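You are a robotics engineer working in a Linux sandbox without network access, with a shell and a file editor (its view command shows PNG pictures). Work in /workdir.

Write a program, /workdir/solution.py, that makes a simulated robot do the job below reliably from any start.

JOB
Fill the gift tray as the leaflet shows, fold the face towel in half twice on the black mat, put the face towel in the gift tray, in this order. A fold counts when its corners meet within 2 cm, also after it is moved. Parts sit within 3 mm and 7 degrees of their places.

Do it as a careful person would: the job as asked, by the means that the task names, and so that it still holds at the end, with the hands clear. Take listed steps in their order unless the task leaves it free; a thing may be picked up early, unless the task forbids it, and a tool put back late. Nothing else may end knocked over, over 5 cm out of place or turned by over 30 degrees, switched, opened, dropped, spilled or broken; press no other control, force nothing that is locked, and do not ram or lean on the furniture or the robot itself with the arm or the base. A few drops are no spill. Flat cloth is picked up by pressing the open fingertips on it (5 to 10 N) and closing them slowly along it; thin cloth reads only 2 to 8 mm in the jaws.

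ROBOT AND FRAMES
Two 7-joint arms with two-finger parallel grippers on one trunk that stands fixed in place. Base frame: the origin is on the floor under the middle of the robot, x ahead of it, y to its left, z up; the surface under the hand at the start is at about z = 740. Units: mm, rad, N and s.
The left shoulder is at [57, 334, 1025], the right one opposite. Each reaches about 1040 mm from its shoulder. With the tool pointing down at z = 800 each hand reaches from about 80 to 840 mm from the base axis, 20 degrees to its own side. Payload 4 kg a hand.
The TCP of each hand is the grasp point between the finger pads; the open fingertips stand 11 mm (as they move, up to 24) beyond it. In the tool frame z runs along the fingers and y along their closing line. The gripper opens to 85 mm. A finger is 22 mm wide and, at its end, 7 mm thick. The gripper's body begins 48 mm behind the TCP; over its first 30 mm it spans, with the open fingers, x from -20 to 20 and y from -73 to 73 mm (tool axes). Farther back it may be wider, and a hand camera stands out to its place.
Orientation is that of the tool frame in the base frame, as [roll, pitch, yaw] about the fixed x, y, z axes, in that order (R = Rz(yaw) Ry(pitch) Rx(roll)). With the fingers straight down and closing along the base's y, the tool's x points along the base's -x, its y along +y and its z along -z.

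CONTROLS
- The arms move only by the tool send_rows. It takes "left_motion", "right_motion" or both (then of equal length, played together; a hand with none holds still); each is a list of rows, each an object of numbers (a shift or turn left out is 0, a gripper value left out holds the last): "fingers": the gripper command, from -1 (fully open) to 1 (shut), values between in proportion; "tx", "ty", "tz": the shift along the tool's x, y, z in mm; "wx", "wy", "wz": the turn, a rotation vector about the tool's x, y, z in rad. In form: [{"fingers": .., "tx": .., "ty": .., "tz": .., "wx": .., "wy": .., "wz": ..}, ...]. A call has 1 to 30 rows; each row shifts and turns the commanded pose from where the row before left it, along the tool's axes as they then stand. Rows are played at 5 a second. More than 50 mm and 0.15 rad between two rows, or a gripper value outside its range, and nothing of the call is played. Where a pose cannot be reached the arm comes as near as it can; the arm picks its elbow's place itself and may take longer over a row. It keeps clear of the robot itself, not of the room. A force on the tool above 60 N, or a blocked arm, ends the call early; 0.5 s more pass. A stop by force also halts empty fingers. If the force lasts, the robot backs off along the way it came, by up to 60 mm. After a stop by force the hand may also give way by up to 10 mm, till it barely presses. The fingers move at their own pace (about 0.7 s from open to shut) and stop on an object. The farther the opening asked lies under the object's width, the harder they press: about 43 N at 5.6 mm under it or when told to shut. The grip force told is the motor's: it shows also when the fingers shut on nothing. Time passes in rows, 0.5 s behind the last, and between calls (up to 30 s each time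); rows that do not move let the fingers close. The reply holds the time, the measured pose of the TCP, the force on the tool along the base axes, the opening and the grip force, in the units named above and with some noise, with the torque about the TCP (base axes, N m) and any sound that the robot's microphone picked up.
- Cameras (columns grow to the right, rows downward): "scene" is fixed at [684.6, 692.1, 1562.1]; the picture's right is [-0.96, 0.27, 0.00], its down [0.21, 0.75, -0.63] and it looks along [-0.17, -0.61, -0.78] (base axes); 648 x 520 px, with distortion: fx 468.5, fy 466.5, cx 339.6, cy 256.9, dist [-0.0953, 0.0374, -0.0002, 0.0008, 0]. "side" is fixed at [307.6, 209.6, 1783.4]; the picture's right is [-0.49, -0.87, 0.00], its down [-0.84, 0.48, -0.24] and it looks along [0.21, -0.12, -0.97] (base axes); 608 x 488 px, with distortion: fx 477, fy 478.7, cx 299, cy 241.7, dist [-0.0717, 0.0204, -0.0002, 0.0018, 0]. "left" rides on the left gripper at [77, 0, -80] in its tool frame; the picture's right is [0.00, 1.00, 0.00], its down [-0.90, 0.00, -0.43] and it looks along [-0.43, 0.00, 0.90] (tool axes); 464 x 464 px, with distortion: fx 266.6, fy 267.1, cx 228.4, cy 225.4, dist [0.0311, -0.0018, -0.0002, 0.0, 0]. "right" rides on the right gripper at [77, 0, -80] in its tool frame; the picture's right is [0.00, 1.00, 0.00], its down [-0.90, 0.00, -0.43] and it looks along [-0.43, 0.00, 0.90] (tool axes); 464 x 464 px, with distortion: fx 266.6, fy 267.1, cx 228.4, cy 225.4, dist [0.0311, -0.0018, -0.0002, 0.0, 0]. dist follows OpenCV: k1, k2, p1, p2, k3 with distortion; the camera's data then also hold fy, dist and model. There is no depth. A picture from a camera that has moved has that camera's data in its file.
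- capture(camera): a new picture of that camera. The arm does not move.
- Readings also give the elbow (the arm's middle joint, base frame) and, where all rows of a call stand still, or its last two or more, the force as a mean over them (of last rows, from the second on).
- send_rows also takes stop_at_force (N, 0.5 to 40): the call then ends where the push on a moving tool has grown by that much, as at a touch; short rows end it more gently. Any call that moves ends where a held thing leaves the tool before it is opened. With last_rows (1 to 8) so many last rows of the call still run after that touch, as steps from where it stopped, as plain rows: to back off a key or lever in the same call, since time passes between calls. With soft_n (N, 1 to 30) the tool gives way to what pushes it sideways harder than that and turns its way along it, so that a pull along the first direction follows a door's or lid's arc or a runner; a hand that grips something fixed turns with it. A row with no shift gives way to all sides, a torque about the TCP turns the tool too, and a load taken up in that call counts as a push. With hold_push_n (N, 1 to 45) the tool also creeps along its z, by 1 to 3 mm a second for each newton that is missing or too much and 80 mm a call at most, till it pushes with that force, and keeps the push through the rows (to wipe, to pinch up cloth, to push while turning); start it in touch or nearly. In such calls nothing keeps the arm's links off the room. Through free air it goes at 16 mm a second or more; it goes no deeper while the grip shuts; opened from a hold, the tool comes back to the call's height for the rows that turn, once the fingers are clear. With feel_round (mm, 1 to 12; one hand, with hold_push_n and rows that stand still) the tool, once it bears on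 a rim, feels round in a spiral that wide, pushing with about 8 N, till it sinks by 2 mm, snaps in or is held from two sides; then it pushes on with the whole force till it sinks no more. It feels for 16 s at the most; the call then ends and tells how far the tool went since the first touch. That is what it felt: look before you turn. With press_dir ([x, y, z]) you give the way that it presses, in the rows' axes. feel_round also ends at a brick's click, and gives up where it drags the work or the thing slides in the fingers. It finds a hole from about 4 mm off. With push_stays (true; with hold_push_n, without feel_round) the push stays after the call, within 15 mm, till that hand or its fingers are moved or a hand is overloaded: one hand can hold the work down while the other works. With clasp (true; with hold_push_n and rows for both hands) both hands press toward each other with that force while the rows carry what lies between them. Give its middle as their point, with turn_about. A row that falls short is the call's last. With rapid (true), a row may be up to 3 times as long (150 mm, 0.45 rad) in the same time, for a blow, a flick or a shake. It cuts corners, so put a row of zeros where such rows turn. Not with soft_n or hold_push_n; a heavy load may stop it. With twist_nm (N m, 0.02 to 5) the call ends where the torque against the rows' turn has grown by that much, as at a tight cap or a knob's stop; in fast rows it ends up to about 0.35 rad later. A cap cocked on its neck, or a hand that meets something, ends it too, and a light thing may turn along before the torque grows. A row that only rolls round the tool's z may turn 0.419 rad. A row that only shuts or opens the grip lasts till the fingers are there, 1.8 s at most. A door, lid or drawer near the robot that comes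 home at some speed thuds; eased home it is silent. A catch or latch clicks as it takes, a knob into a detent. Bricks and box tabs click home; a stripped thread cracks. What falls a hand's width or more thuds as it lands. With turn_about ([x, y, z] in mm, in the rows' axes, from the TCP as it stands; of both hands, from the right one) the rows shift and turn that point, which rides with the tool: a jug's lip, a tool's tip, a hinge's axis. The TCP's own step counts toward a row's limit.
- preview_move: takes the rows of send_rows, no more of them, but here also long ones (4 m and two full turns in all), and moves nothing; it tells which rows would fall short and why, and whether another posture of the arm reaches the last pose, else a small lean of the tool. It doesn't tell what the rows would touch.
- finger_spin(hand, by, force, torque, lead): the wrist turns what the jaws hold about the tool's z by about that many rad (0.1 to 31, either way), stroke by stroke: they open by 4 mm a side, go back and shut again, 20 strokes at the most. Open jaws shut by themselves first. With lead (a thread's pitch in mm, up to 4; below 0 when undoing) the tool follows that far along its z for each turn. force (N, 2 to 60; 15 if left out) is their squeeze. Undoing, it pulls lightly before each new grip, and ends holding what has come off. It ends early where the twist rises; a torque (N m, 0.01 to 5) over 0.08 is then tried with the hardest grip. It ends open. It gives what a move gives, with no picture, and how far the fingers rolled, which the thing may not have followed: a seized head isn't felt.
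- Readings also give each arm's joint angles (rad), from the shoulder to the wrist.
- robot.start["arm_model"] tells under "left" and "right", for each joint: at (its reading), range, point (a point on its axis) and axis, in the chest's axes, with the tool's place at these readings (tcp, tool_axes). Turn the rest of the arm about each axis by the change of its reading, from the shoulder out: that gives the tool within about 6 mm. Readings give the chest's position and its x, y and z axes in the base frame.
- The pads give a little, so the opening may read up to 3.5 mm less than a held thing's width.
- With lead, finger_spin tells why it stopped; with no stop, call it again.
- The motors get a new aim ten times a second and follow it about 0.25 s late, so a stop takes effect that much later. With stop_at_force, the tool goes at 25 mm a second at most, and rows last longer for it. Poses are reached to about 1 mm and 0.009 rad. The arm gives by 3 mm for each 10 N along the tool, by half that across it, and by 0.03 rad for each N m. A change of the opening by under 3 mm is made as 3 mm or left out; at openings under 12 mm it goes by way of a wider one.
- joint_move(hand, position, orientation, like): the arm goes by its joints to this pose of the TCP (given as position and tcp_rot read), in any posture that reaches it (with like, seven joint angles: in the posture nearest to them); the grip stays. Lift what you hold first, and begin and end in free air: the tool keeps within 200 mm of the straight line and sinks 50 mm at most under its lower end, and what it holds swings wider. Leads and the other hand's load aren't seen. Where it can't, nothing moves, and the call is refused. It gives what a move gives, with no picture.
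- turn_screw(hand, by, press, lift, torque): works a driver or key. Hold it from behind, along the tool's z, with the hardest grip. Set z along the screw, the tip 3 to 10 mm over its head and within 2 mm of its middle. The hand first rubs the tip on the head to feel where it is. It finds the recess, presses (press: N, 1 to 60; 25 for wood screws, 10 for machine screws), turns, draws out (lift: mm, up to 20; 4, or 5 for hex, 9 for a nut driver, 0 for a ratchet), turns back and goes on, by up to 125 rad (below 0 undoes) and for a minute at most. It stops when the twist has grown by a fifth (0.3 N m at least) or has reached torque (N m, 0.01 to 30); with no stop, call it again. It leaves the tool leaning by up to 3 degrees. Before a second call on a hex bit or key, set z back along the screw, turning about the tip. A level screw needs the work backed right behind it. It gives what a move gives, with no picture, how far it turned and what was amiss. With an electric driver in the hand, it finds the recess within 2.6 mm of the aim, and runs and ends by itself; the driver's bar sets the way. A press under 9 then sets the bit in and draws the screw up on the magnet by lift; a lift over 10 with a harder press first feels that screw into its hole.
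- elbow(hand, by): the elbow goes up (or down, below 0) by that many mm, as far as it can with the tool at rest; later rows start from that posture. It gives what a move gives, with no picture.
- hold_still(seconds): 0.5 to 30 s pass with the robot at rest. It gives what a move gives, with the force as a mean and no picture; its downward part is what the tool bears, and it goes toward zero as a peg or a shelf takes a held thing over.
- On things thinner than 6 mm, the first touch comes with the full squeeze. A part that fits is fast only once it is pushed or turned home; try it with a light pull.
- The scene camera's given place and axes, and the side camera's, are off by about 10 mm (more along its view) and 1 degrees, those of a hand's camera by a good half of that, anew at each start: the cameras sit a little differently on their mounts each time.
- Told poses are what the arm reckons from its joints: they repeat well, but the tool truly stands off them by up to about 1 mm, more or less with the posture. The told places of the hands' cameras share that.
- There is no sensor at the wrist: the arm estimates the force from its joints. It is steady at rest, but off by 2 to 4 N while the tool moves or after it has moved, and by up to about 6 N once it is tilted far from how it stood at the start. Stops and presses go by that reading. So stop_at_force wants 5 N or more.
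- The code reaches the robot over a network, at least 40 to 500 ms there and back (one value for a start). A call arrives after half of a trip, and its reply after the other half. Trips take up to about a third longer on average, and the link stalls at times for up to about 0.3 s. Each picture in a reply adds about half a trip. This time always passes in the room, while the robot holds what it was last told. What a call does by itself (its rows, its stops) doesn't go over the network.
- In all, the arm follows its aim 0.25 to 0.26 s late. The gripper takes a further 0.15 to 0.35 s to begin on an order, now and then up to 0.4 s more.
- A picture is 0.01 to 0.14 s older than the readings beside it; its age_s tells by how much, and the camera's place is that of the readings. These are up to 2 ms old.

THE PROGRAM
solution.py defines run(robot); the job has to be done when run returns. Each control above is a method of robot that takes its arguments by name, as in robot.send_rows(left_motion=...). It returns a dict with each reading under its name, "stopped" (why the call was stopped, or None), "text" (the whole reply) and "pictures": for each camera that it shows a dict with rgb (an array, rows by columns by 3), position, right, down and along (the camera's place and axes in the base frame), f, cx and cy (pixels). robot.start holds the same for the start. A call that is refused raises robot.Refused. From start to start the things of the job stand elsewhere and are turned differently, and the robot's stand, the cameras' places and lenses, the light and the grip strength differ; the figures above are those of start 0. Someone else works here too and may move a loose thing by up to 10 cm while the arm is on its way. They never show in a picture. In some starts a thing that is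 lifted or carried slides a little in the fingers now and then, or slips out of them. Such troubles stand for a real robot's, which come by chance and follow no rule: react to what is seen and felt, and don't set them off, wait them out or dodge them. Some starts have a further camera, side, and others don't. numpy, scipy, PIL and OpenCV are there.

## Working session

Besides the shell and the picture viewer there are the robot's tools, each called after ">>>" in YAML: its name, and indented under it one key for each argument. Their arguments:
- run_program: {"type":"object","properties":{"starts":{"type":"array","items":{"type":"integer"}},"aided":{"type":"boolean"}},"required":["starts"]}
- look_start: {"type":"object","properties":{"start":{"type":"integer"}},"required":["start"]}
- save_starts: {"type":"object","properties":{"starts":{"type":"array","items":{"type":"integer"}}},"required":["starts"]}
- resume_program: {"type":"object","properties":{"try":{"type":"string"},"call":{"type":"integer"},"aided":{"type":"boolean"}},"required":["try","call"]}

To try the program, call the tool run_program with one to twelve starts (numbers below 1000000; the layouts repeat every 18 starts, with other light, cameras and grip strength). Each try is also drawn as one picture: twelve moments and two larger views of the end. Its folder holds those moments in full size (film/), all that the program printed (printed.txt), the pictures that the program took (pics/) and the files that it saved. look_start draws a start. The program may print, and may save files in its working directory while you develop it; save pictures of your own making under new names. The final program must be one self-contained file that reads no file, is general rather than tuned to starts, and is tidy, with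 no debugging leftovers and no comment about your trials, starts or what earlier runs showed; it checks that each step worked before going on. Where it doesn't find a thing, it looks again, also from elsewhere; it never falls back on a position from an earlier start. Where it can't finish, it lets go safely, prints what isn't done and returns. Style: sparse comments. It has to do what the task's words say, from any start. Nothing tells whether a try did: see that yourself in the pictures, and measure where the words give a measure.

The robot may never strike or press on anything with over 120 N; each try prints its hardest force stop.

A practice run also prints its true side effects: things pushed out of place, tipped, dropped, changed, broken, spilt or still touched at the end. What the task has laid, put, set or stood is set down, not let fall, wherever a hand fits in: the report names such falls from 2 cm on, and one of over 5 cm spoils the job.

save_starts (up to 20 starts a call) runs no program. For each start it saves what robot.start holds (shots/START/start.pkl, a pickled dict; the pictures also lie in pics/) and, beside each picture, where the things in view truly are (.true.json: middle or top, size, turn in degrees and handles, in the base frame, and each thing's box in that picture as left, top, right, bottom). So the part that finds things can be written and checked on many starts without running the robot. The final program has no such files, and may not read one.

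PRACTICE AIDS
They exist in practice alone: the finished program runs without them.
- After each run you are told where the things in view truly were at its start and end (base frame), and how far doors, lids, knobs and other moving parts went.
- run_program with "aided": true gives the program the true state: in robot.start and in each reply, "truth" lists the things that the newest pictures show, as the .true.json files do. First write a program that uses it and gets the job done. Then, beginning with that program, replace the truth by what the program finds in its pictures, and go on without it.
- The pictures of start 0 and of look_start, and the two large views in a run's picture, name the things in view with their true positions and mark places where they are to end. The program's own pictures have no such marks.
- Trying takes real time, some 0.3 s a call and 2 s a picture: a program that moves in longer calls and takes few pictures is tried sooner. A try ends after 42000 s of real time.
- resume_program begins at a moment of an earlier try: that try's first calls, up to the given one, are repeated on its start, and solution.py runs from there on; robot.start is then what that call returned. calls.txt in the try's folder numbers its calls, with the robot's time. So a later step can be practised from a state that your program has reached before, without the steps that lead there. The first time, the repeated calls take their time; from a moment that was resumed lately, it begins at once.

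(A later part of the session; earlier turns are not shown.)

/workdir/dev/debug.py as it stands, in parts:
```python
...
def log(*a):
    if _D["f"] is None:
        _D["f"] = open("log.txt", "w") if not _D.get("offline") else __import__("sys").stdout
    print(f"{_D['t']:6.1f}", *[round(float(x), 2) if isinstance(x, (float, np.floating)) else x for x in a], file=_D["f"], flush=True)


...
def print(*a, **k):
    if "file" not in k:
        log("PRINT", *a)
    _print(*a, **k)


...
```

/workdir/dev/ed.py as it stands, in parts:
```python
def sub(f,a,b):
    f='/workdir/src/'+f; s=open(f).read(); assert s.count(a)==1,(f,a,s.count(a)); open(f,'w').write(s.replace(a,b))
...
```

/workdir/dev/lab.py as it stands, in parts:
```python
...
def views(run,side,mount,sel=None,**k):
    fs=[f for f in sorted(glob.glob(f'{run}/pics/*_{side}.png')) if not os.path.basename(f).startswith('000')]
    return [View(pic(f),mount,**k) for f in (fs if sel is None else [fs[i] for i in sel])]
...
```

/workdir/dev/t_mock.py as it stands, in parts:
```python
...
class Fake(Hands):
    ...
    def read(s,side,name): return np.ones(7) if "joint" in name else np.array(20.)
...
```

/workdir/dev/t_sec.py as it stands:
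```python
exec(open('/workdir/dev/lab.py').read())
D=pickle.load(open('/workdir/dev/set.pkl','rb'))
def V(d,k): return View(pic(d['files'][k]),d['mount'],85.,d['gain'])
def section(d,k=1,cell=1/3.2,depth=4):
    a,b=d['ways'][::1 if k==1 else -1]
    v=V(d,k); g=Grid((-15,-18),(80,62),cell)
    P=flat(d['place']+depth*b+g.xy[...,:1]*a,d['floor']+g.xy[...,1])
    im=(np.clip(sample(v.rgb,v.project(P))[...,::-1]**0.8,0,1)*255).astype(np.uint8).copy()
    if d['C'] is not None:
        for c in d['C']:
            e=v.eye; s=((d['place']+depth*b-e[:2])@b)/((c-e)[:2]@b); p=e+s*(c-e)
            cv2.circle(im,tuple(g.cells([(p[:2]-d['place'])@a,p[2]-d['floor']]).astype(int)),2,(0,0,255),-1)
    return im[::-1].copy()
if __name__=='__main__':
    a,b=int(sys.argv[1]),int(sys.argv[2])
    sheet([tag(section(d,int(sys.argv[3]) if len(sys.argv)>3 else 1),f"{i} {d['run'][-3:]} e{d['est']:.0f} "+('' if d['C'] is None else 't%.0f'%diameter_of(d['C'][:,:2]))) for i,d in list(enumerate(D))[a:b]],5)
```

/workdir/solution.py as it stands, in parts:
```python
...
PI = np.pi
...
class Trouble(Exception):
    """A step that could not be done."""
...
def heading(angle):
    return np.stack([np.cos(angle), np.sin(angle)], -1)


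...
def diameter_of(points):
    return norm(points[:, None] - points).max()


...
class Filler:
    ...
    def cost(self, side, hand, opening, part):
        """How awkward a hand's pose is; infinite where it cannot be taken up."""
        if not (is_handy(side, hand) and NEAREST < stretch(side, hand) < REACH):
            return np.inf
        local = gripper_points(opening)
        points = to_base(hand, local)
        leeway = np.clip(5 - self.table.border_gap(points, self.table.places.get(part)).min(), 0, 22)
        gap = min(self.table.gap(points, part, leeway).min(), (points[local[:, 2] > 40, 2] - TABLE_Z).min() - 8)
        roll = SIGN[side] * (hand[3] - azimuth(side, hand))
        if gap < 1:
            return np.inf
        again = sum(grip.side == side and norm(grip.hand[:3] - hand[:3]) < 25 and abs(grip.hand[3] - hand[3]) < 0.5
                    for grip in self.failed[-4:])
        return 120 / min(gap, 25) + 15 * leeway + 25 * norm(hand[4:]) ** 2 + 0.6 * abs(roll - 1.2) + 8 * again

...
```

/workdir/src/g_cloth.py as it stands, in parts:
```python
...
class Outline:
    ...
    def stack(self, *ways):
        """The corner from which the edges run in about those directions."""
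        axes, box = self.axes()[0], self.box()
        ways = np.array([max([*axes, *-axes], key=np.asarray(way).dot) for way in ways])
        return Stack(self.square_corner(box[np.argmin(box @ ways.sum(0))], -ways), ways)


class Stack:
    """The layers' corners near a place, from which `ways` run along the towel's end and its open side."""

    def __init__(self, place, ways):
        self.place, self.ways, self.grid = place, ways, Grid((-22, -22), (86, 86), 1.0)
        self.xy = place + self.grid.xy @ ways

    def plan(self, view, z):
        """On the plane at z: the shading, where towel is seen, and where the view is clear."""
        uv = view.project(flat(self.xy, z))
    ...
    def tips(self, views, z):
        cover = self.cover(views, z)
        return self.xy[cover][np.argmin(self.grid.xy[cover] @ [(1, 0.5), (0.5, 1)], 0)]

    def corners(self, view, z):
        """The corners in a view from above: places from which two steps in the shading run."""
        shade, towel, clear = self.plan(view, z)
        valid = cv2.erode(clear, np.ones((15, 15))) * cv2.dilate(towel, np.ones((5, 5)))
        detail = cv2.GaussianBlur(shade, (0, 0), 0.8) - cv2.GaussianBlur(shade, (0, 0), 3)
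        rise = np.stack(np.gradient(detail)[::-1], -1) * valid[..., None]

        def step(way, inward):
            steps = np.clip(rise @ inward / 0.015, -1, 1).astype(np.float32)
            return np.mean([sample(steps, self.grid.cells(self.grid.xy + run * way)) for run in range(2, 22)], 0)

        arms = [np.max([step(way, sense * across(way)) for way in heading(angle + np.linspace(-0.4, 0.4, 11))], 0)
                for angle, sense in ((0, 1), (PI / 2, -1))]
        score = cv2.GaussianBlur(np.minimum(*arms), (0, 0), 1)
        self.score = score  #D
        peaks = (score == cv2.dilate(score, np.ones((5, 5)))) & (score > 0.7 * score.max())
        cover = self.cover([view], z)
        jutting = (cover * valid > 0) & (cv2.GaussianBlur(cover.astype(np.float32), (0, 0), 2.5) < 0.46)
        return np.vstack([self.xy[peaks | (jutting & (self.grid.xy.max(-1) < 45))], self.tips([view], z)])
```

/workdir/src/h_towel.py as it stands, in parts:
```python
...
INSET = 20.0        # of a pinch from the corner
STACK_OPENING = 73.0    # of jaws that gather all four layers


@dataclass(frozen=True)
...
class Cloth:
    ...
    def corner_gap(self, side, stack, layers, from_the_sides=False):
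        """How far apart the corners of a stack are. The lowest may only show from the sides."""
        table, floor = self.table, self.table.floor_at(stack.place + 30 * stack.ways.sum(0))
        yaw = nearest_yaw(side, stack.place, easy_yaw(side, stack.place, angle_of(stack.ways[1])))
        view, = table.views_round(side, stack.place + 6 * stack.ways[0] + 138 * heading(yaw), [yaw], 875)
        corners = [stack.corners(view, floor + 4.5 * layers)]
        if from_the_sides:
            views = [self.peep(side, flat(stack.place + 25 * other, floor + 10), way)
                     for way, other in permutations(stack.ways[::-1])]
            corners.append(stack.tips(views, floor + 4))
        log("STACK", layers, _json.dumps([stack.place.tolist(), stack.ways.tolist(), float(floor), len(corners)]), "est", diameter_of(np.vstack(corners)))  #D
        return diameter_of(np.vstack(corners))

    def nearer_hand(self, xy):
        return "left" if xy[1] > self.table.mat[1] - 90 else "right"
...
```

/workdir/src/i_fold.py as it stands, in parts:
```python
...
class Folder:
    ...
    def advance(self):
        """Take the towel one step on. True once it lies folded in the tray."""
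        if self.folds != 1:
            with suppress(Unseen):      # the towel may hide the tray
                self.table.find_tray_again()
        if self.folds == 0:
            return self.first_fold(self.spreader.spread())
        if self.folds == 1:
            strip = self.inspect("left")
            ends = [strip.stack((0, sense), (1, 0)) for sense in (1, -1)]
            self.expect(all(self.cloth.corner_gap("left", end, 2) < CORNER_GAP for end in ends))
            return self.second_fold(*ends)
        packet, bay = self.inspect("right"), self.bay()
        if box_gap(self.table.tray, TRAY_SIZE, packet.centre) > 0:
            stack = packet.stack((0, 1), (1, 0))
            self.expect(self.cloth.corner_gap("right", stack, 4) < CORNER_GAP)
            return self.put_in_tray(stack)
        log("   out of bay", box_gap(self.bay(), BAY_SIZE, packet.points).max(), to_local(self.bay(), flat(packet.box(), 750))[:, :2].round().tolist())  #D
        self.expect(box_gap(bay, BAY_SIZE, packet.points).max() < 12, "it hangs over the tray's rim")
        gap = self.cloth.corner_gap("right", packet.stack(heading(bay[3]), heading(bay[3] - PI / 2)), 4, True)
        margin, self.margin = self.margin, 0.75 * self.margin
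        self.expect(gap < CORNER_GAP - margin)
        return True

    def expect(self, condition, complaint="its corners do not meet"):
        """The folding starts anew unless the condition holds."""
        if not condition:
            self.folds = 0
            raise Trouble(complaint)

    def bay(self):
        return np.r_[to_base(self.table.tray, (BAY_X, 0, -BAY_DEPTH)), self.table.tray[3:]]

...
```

View /workdir/view/a.png

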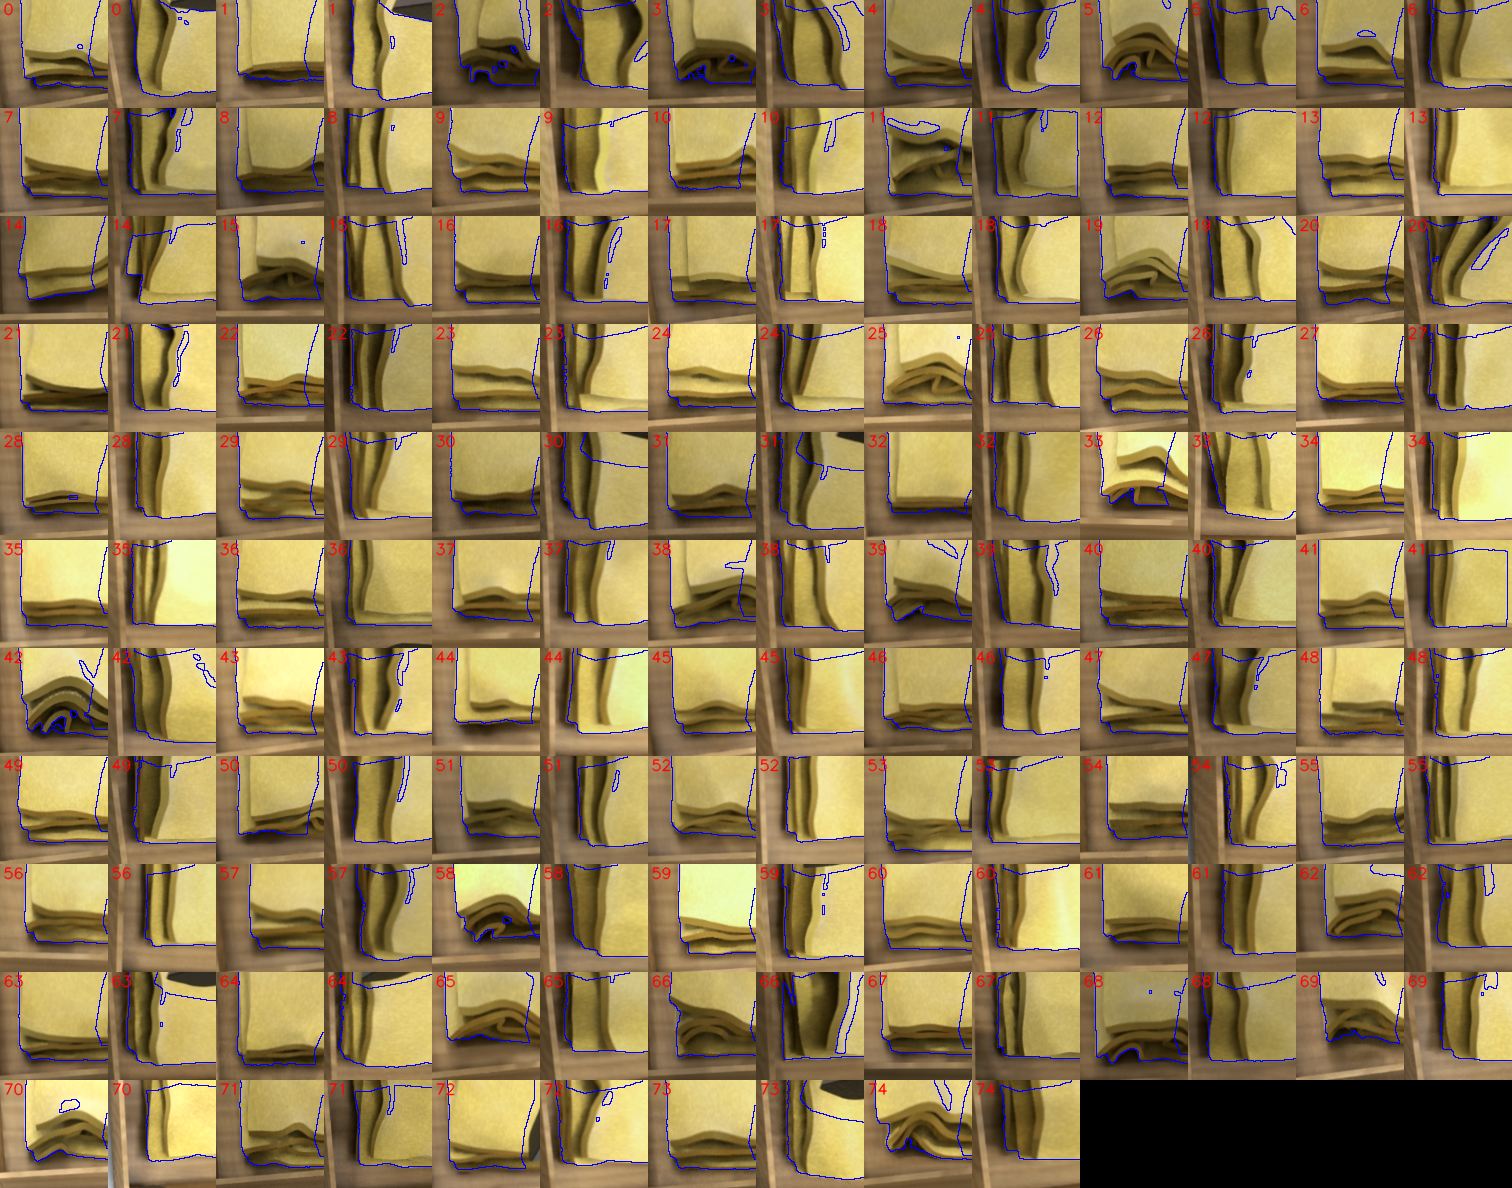

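```bash
cd /workdir && python - <<'EOF'
exec(open('/workdir/dev/ed.py').read())
import inspect
print(open('/workdir/dev/ed.py').read())
EOF
cat dev/mk.sh; cat dev/t_mock.py | head -60
```

```text
def sub(f,a,b):
    f='/workdir/src/'+f; s=open(f).read(); assert s.count(a)==1,(f,a,s.count(a)); open(f,'w').write(s.replace(a,b))
def span(f,a,b,new):
    """replace from marker a up to (not including) marker b; b=None: to the end"""
    f='/workdir/src/'+f; s=open(f).read(); assert s.count(a)==1,(f,a,s.count(a)); i=s.index(a); j=len(s) if b is None else s.index(b,i+1)
    open(f,'w').write(s[:i]+new+s[j:])

#!/bin/bash
# mk.sh [extra files]: development build;  mk.sh final: clean build
cd /workdir
if [ "$1" = final ]; then cat src/*.py | grep -v '#D$' > solution.py; else cat src/*.py dev/debug.py "$@" > solution.py; fi
python -m py_compile solution.py && rm -rf __pycache__
# kinematic dry run of the fold code with a drawn towel
exec(open('/workdir/dev/lab.py').read())
log_call=lambda *a:None; log_capture=lambda *a:None; towel_truth=lambda *a:""
class Fake(Hands):
    def __init__(s):
        s.q={"left":pose((450,300),1050),"right":pose((450,-300),1050,-0.3)}; s.w={k:85. for k in SIDES}; s.mount={k:np.zeros(6) for k in SIDES}; s.box=None; s.cramped=set()
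    def pose(s,side): return s.q[side].copy()
    def width(s,side): return s.w[side]
    def read(s,side,name): return np.ones(7) if "joint" in name else np.array(20.)
    def play(s,paths,widths=None,slack=15,**o):
        for side,p in paths.items():
            rows=s.rows(side,p,(widths or {}).get(side))
            for r in rows: assert norm([r['tx'],r['ty'],r['tz']])<50 and norm([r['wx'],r['wy'],r['wz']])<0.15
            for q in p:
                roll=SIGN[side]*(q[3]-azimuth(side,q))
                if not -0.2<roll<5.8: print('ROLL',side,roll)
            s.q[side]=p[-1]
            if 'fingers' in rows[-1]: s.w[side]=max((1-rows[-1]['fingers'])*42.5,5)
        return 'stop_at_force' in o
    def look(s,side):
        q=s.q[side]; R=turn_of(q)@TOOL_AXES
        p=dict(position=q[:3]+R@[77,0,-80],right=R@[0,1,0],down=R@[-.9026,0,-.4305],along=R@[-.4305,0,.9026],f=266.,cx=230.,cy=230.,rgb=np.full((464,464,3),90,np.uint8))
        v=View(p,np.zeros(6),85); c,size=s.box
        cv2.fillConvexPoly(p['rgb'],cv2.convexHull(v.project(to_base(c,flat(rectangle(size,inset=0)[0]))).round().astype(np.int32)),(220,205,90))
        return View(p,s.mount[side],s.w[side])
Table.find_tray_again=lambda s:None; Table.follow_tray=lambda *a,**k:True
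for yaw in np.arange(-3,3.2,1.0):
    h=Fake(); t=Table(h); t.mat=pose((500,50),742); t.tray=pose((520,-300),770,yaw); t.filled=list(PARTS); t.places={p:t.pocket(p) for p in PARTS}
    f=Folder(t); f.folds,f.place=1,np.array([440.,80]); h.box=(pose((440,80),750),(128,360))
    f.advance(); h.box=(pose((440,10),758),(128,186)); f.advance(); f.advance()
    h.box=(pose(f.bay(),758,yaw),(186,128)); print(yaw,f.advance(),h.q['right'])
```

```bash
cd /workdir && python - <<'EOF'
exec(open('/workdir/dev/ed.py').read())
sub('g_cloth.py',"from which `ways` run along the towel's end and its open side.","from which `ways` run along the towel's open side and its end.")
sub('g_cloth.py','''    def corners(self, view, z):
''','''    def arch(self, view, z):
        """How far the lowest edge rises between two places where it rests, in a view of the open side."""
        cover = self.cover([view], z)
        edge = cover.argmax(0)[cover.any(0)]
        return np.max(edge - np.maximum(np.minimum.accumulate(edge), np.minimum.accumulate(edge[::-1])[::-1]))

    def corners(self, view, z):
''')
sub('h_towel.py','''            corners.append(stack.tips(views, floor + 4))
        log("STACK", layers, _json.dumps([stack.place.tolist(), stack.ways.tolist(), float(floor), len(corners)]), "est", diameter_of(np.vstack(corners)))  #D
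''','''            corners.append(stack.tips(views, floor + 4))
            log("STACK", layers, _json.dumps([stack.place.tolist(), stack.ways.tolist(), float(floor), len(corners)]), "est", stack.arch(views[0], floor + 4), diameter_of(np.vstack(corners)))  #D
            if stack.arch(views[0], floor + 4) > LOW_ARCH:
                raise Trouble("its lowest layer is rucked up")
''')
sub('h_towel.py','''STACK_OPENING = 73.0    # of jaws that gather all four layers
''','''STACK_OPENING = 73.0    # of jaws that gather all four layers
LOW_ARCH = 5.5      # too low to hide a corner
''')
sub('i_fold.py','''        gap = self.cloth.corner_gap("right", packet.stack(heading(bay[3]), heading(bay[3] - PI / 2)), 4, True)
''','''        self.folds = 0      # it is folded anew unless it passes
        gap = self.cloth.corner_gap("right", packet.stack(heading(bay[3]), heading(bay[3] - PI / 2)), 4, True)
''')
EOF
dev/mk.sh final && python dev/lint.py; python dev/t_mock.py | grep -E "True|False|Error|ROLL"; python - <<'EOF'
import sys; __name__='x'
exec(open('/workdir/dev/t_sec.py').read())
print([(i,int(a)) for i,d in enumerate(D) if (a:=Stack(d['place'],d['ways']).arch(V(d,1),d['floor']+4))>3])
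EOF
diff keep/final_048.py solution.py; cp solution.py keep/final_053.py
```

```text
lines 2282 long []
once []
undefined set()
-3.0 True [ 664.27 -319.47  804.     -3.      0.2     0.03]
-2.0 True [ 614.7  -189.2   804.     -2.     -0.08   -0.18]
-1.0 True [ 477.43 -160.69  804.     -1.      0.11   -0.17]
0.0 True [ 380.39 -261.03  804.      0.      0.2     0.  ]
1.0 True [ 411.27 -396.43  804.     -5.28    0.11    0.17]
2.0 True [ 562.82 -487.33  864.     -4.28   -0.08    0.18]
3.0 True [ 653.23 -358.57  804.     -3.28    0.2    -0.03]
[(0, 4), (2, 11), (3, 7), (5, 16), (19, 7), (20, 5), (33, 9), (39, 14), (42, 7), (44, 4), (50, 4), (58, 9), (65, 6), (68, 14), (69, 11), (70, 9), (74, 13)]
1651c1651
<     """The layers' corners near a place, from which `ways` run along the towel's end and its open side."""
---
>     """The layers' corners near a place, from which `ways` run along the towel's open side and its end."""
1676a1677,1682
>     def arch(self, view, z):
>         """How far the lowest edge rises between two places where it rests, in a view of the open side."""
>         cover = self.cover([view], z)
>         edge = cover.argmax(0)[cover.any(0)]
>         return np.max(edge - np.maximum(np.minimum.accumulate(edge), np.minimum.accumulate(edge[::-1])[::-1]))
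> 
1703a1710
> LOW_ARCH = 5.5      # too low to hide a corner
1783a1791,1792
>             if stack.arch(views[0], floor + 4) > LOW_ARCH:
>                 raise Trouble("its lowest layer is rucked up")
2120a2130
>         self.folds = 0      # it is folded anew unless it passes
```

```bash
cd /workdir && python - <<'EOF'
exec(open('/workdir/dev/ed.py').read())
sub('h_towel.py','''                raise Trouble("its lowest layer is rucked up")
''','''                return np.inf
''')
sub('h_towel.py','''"""How far apart the corners of a stack are. The lowest may only show from the sides."""''','''"""How far apart a stack's corners are; infinite if one may be hidden. The lowest shows from the sides."""''')
sub('i_fold.py','''        self.folds = 0      # it is folded anew unless it passes
''','')
sub('i_fold.py','''        margin, self.margin = self.margin''','''        self.expect(np.isfinite(gap), "its lowest layer is rucked up")
        margin, self.margin = self.margin''')
EOF
dev/mk.sh final && python dev/lint.py; python dev/t_mock.py | grep -cE "True"; diff keep/final_048.py solution.py | grep -c '^>'; cp solution.py keep/final_053.py
```

```text
lines 2282 long []
once []
undefined set()
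7
12
```

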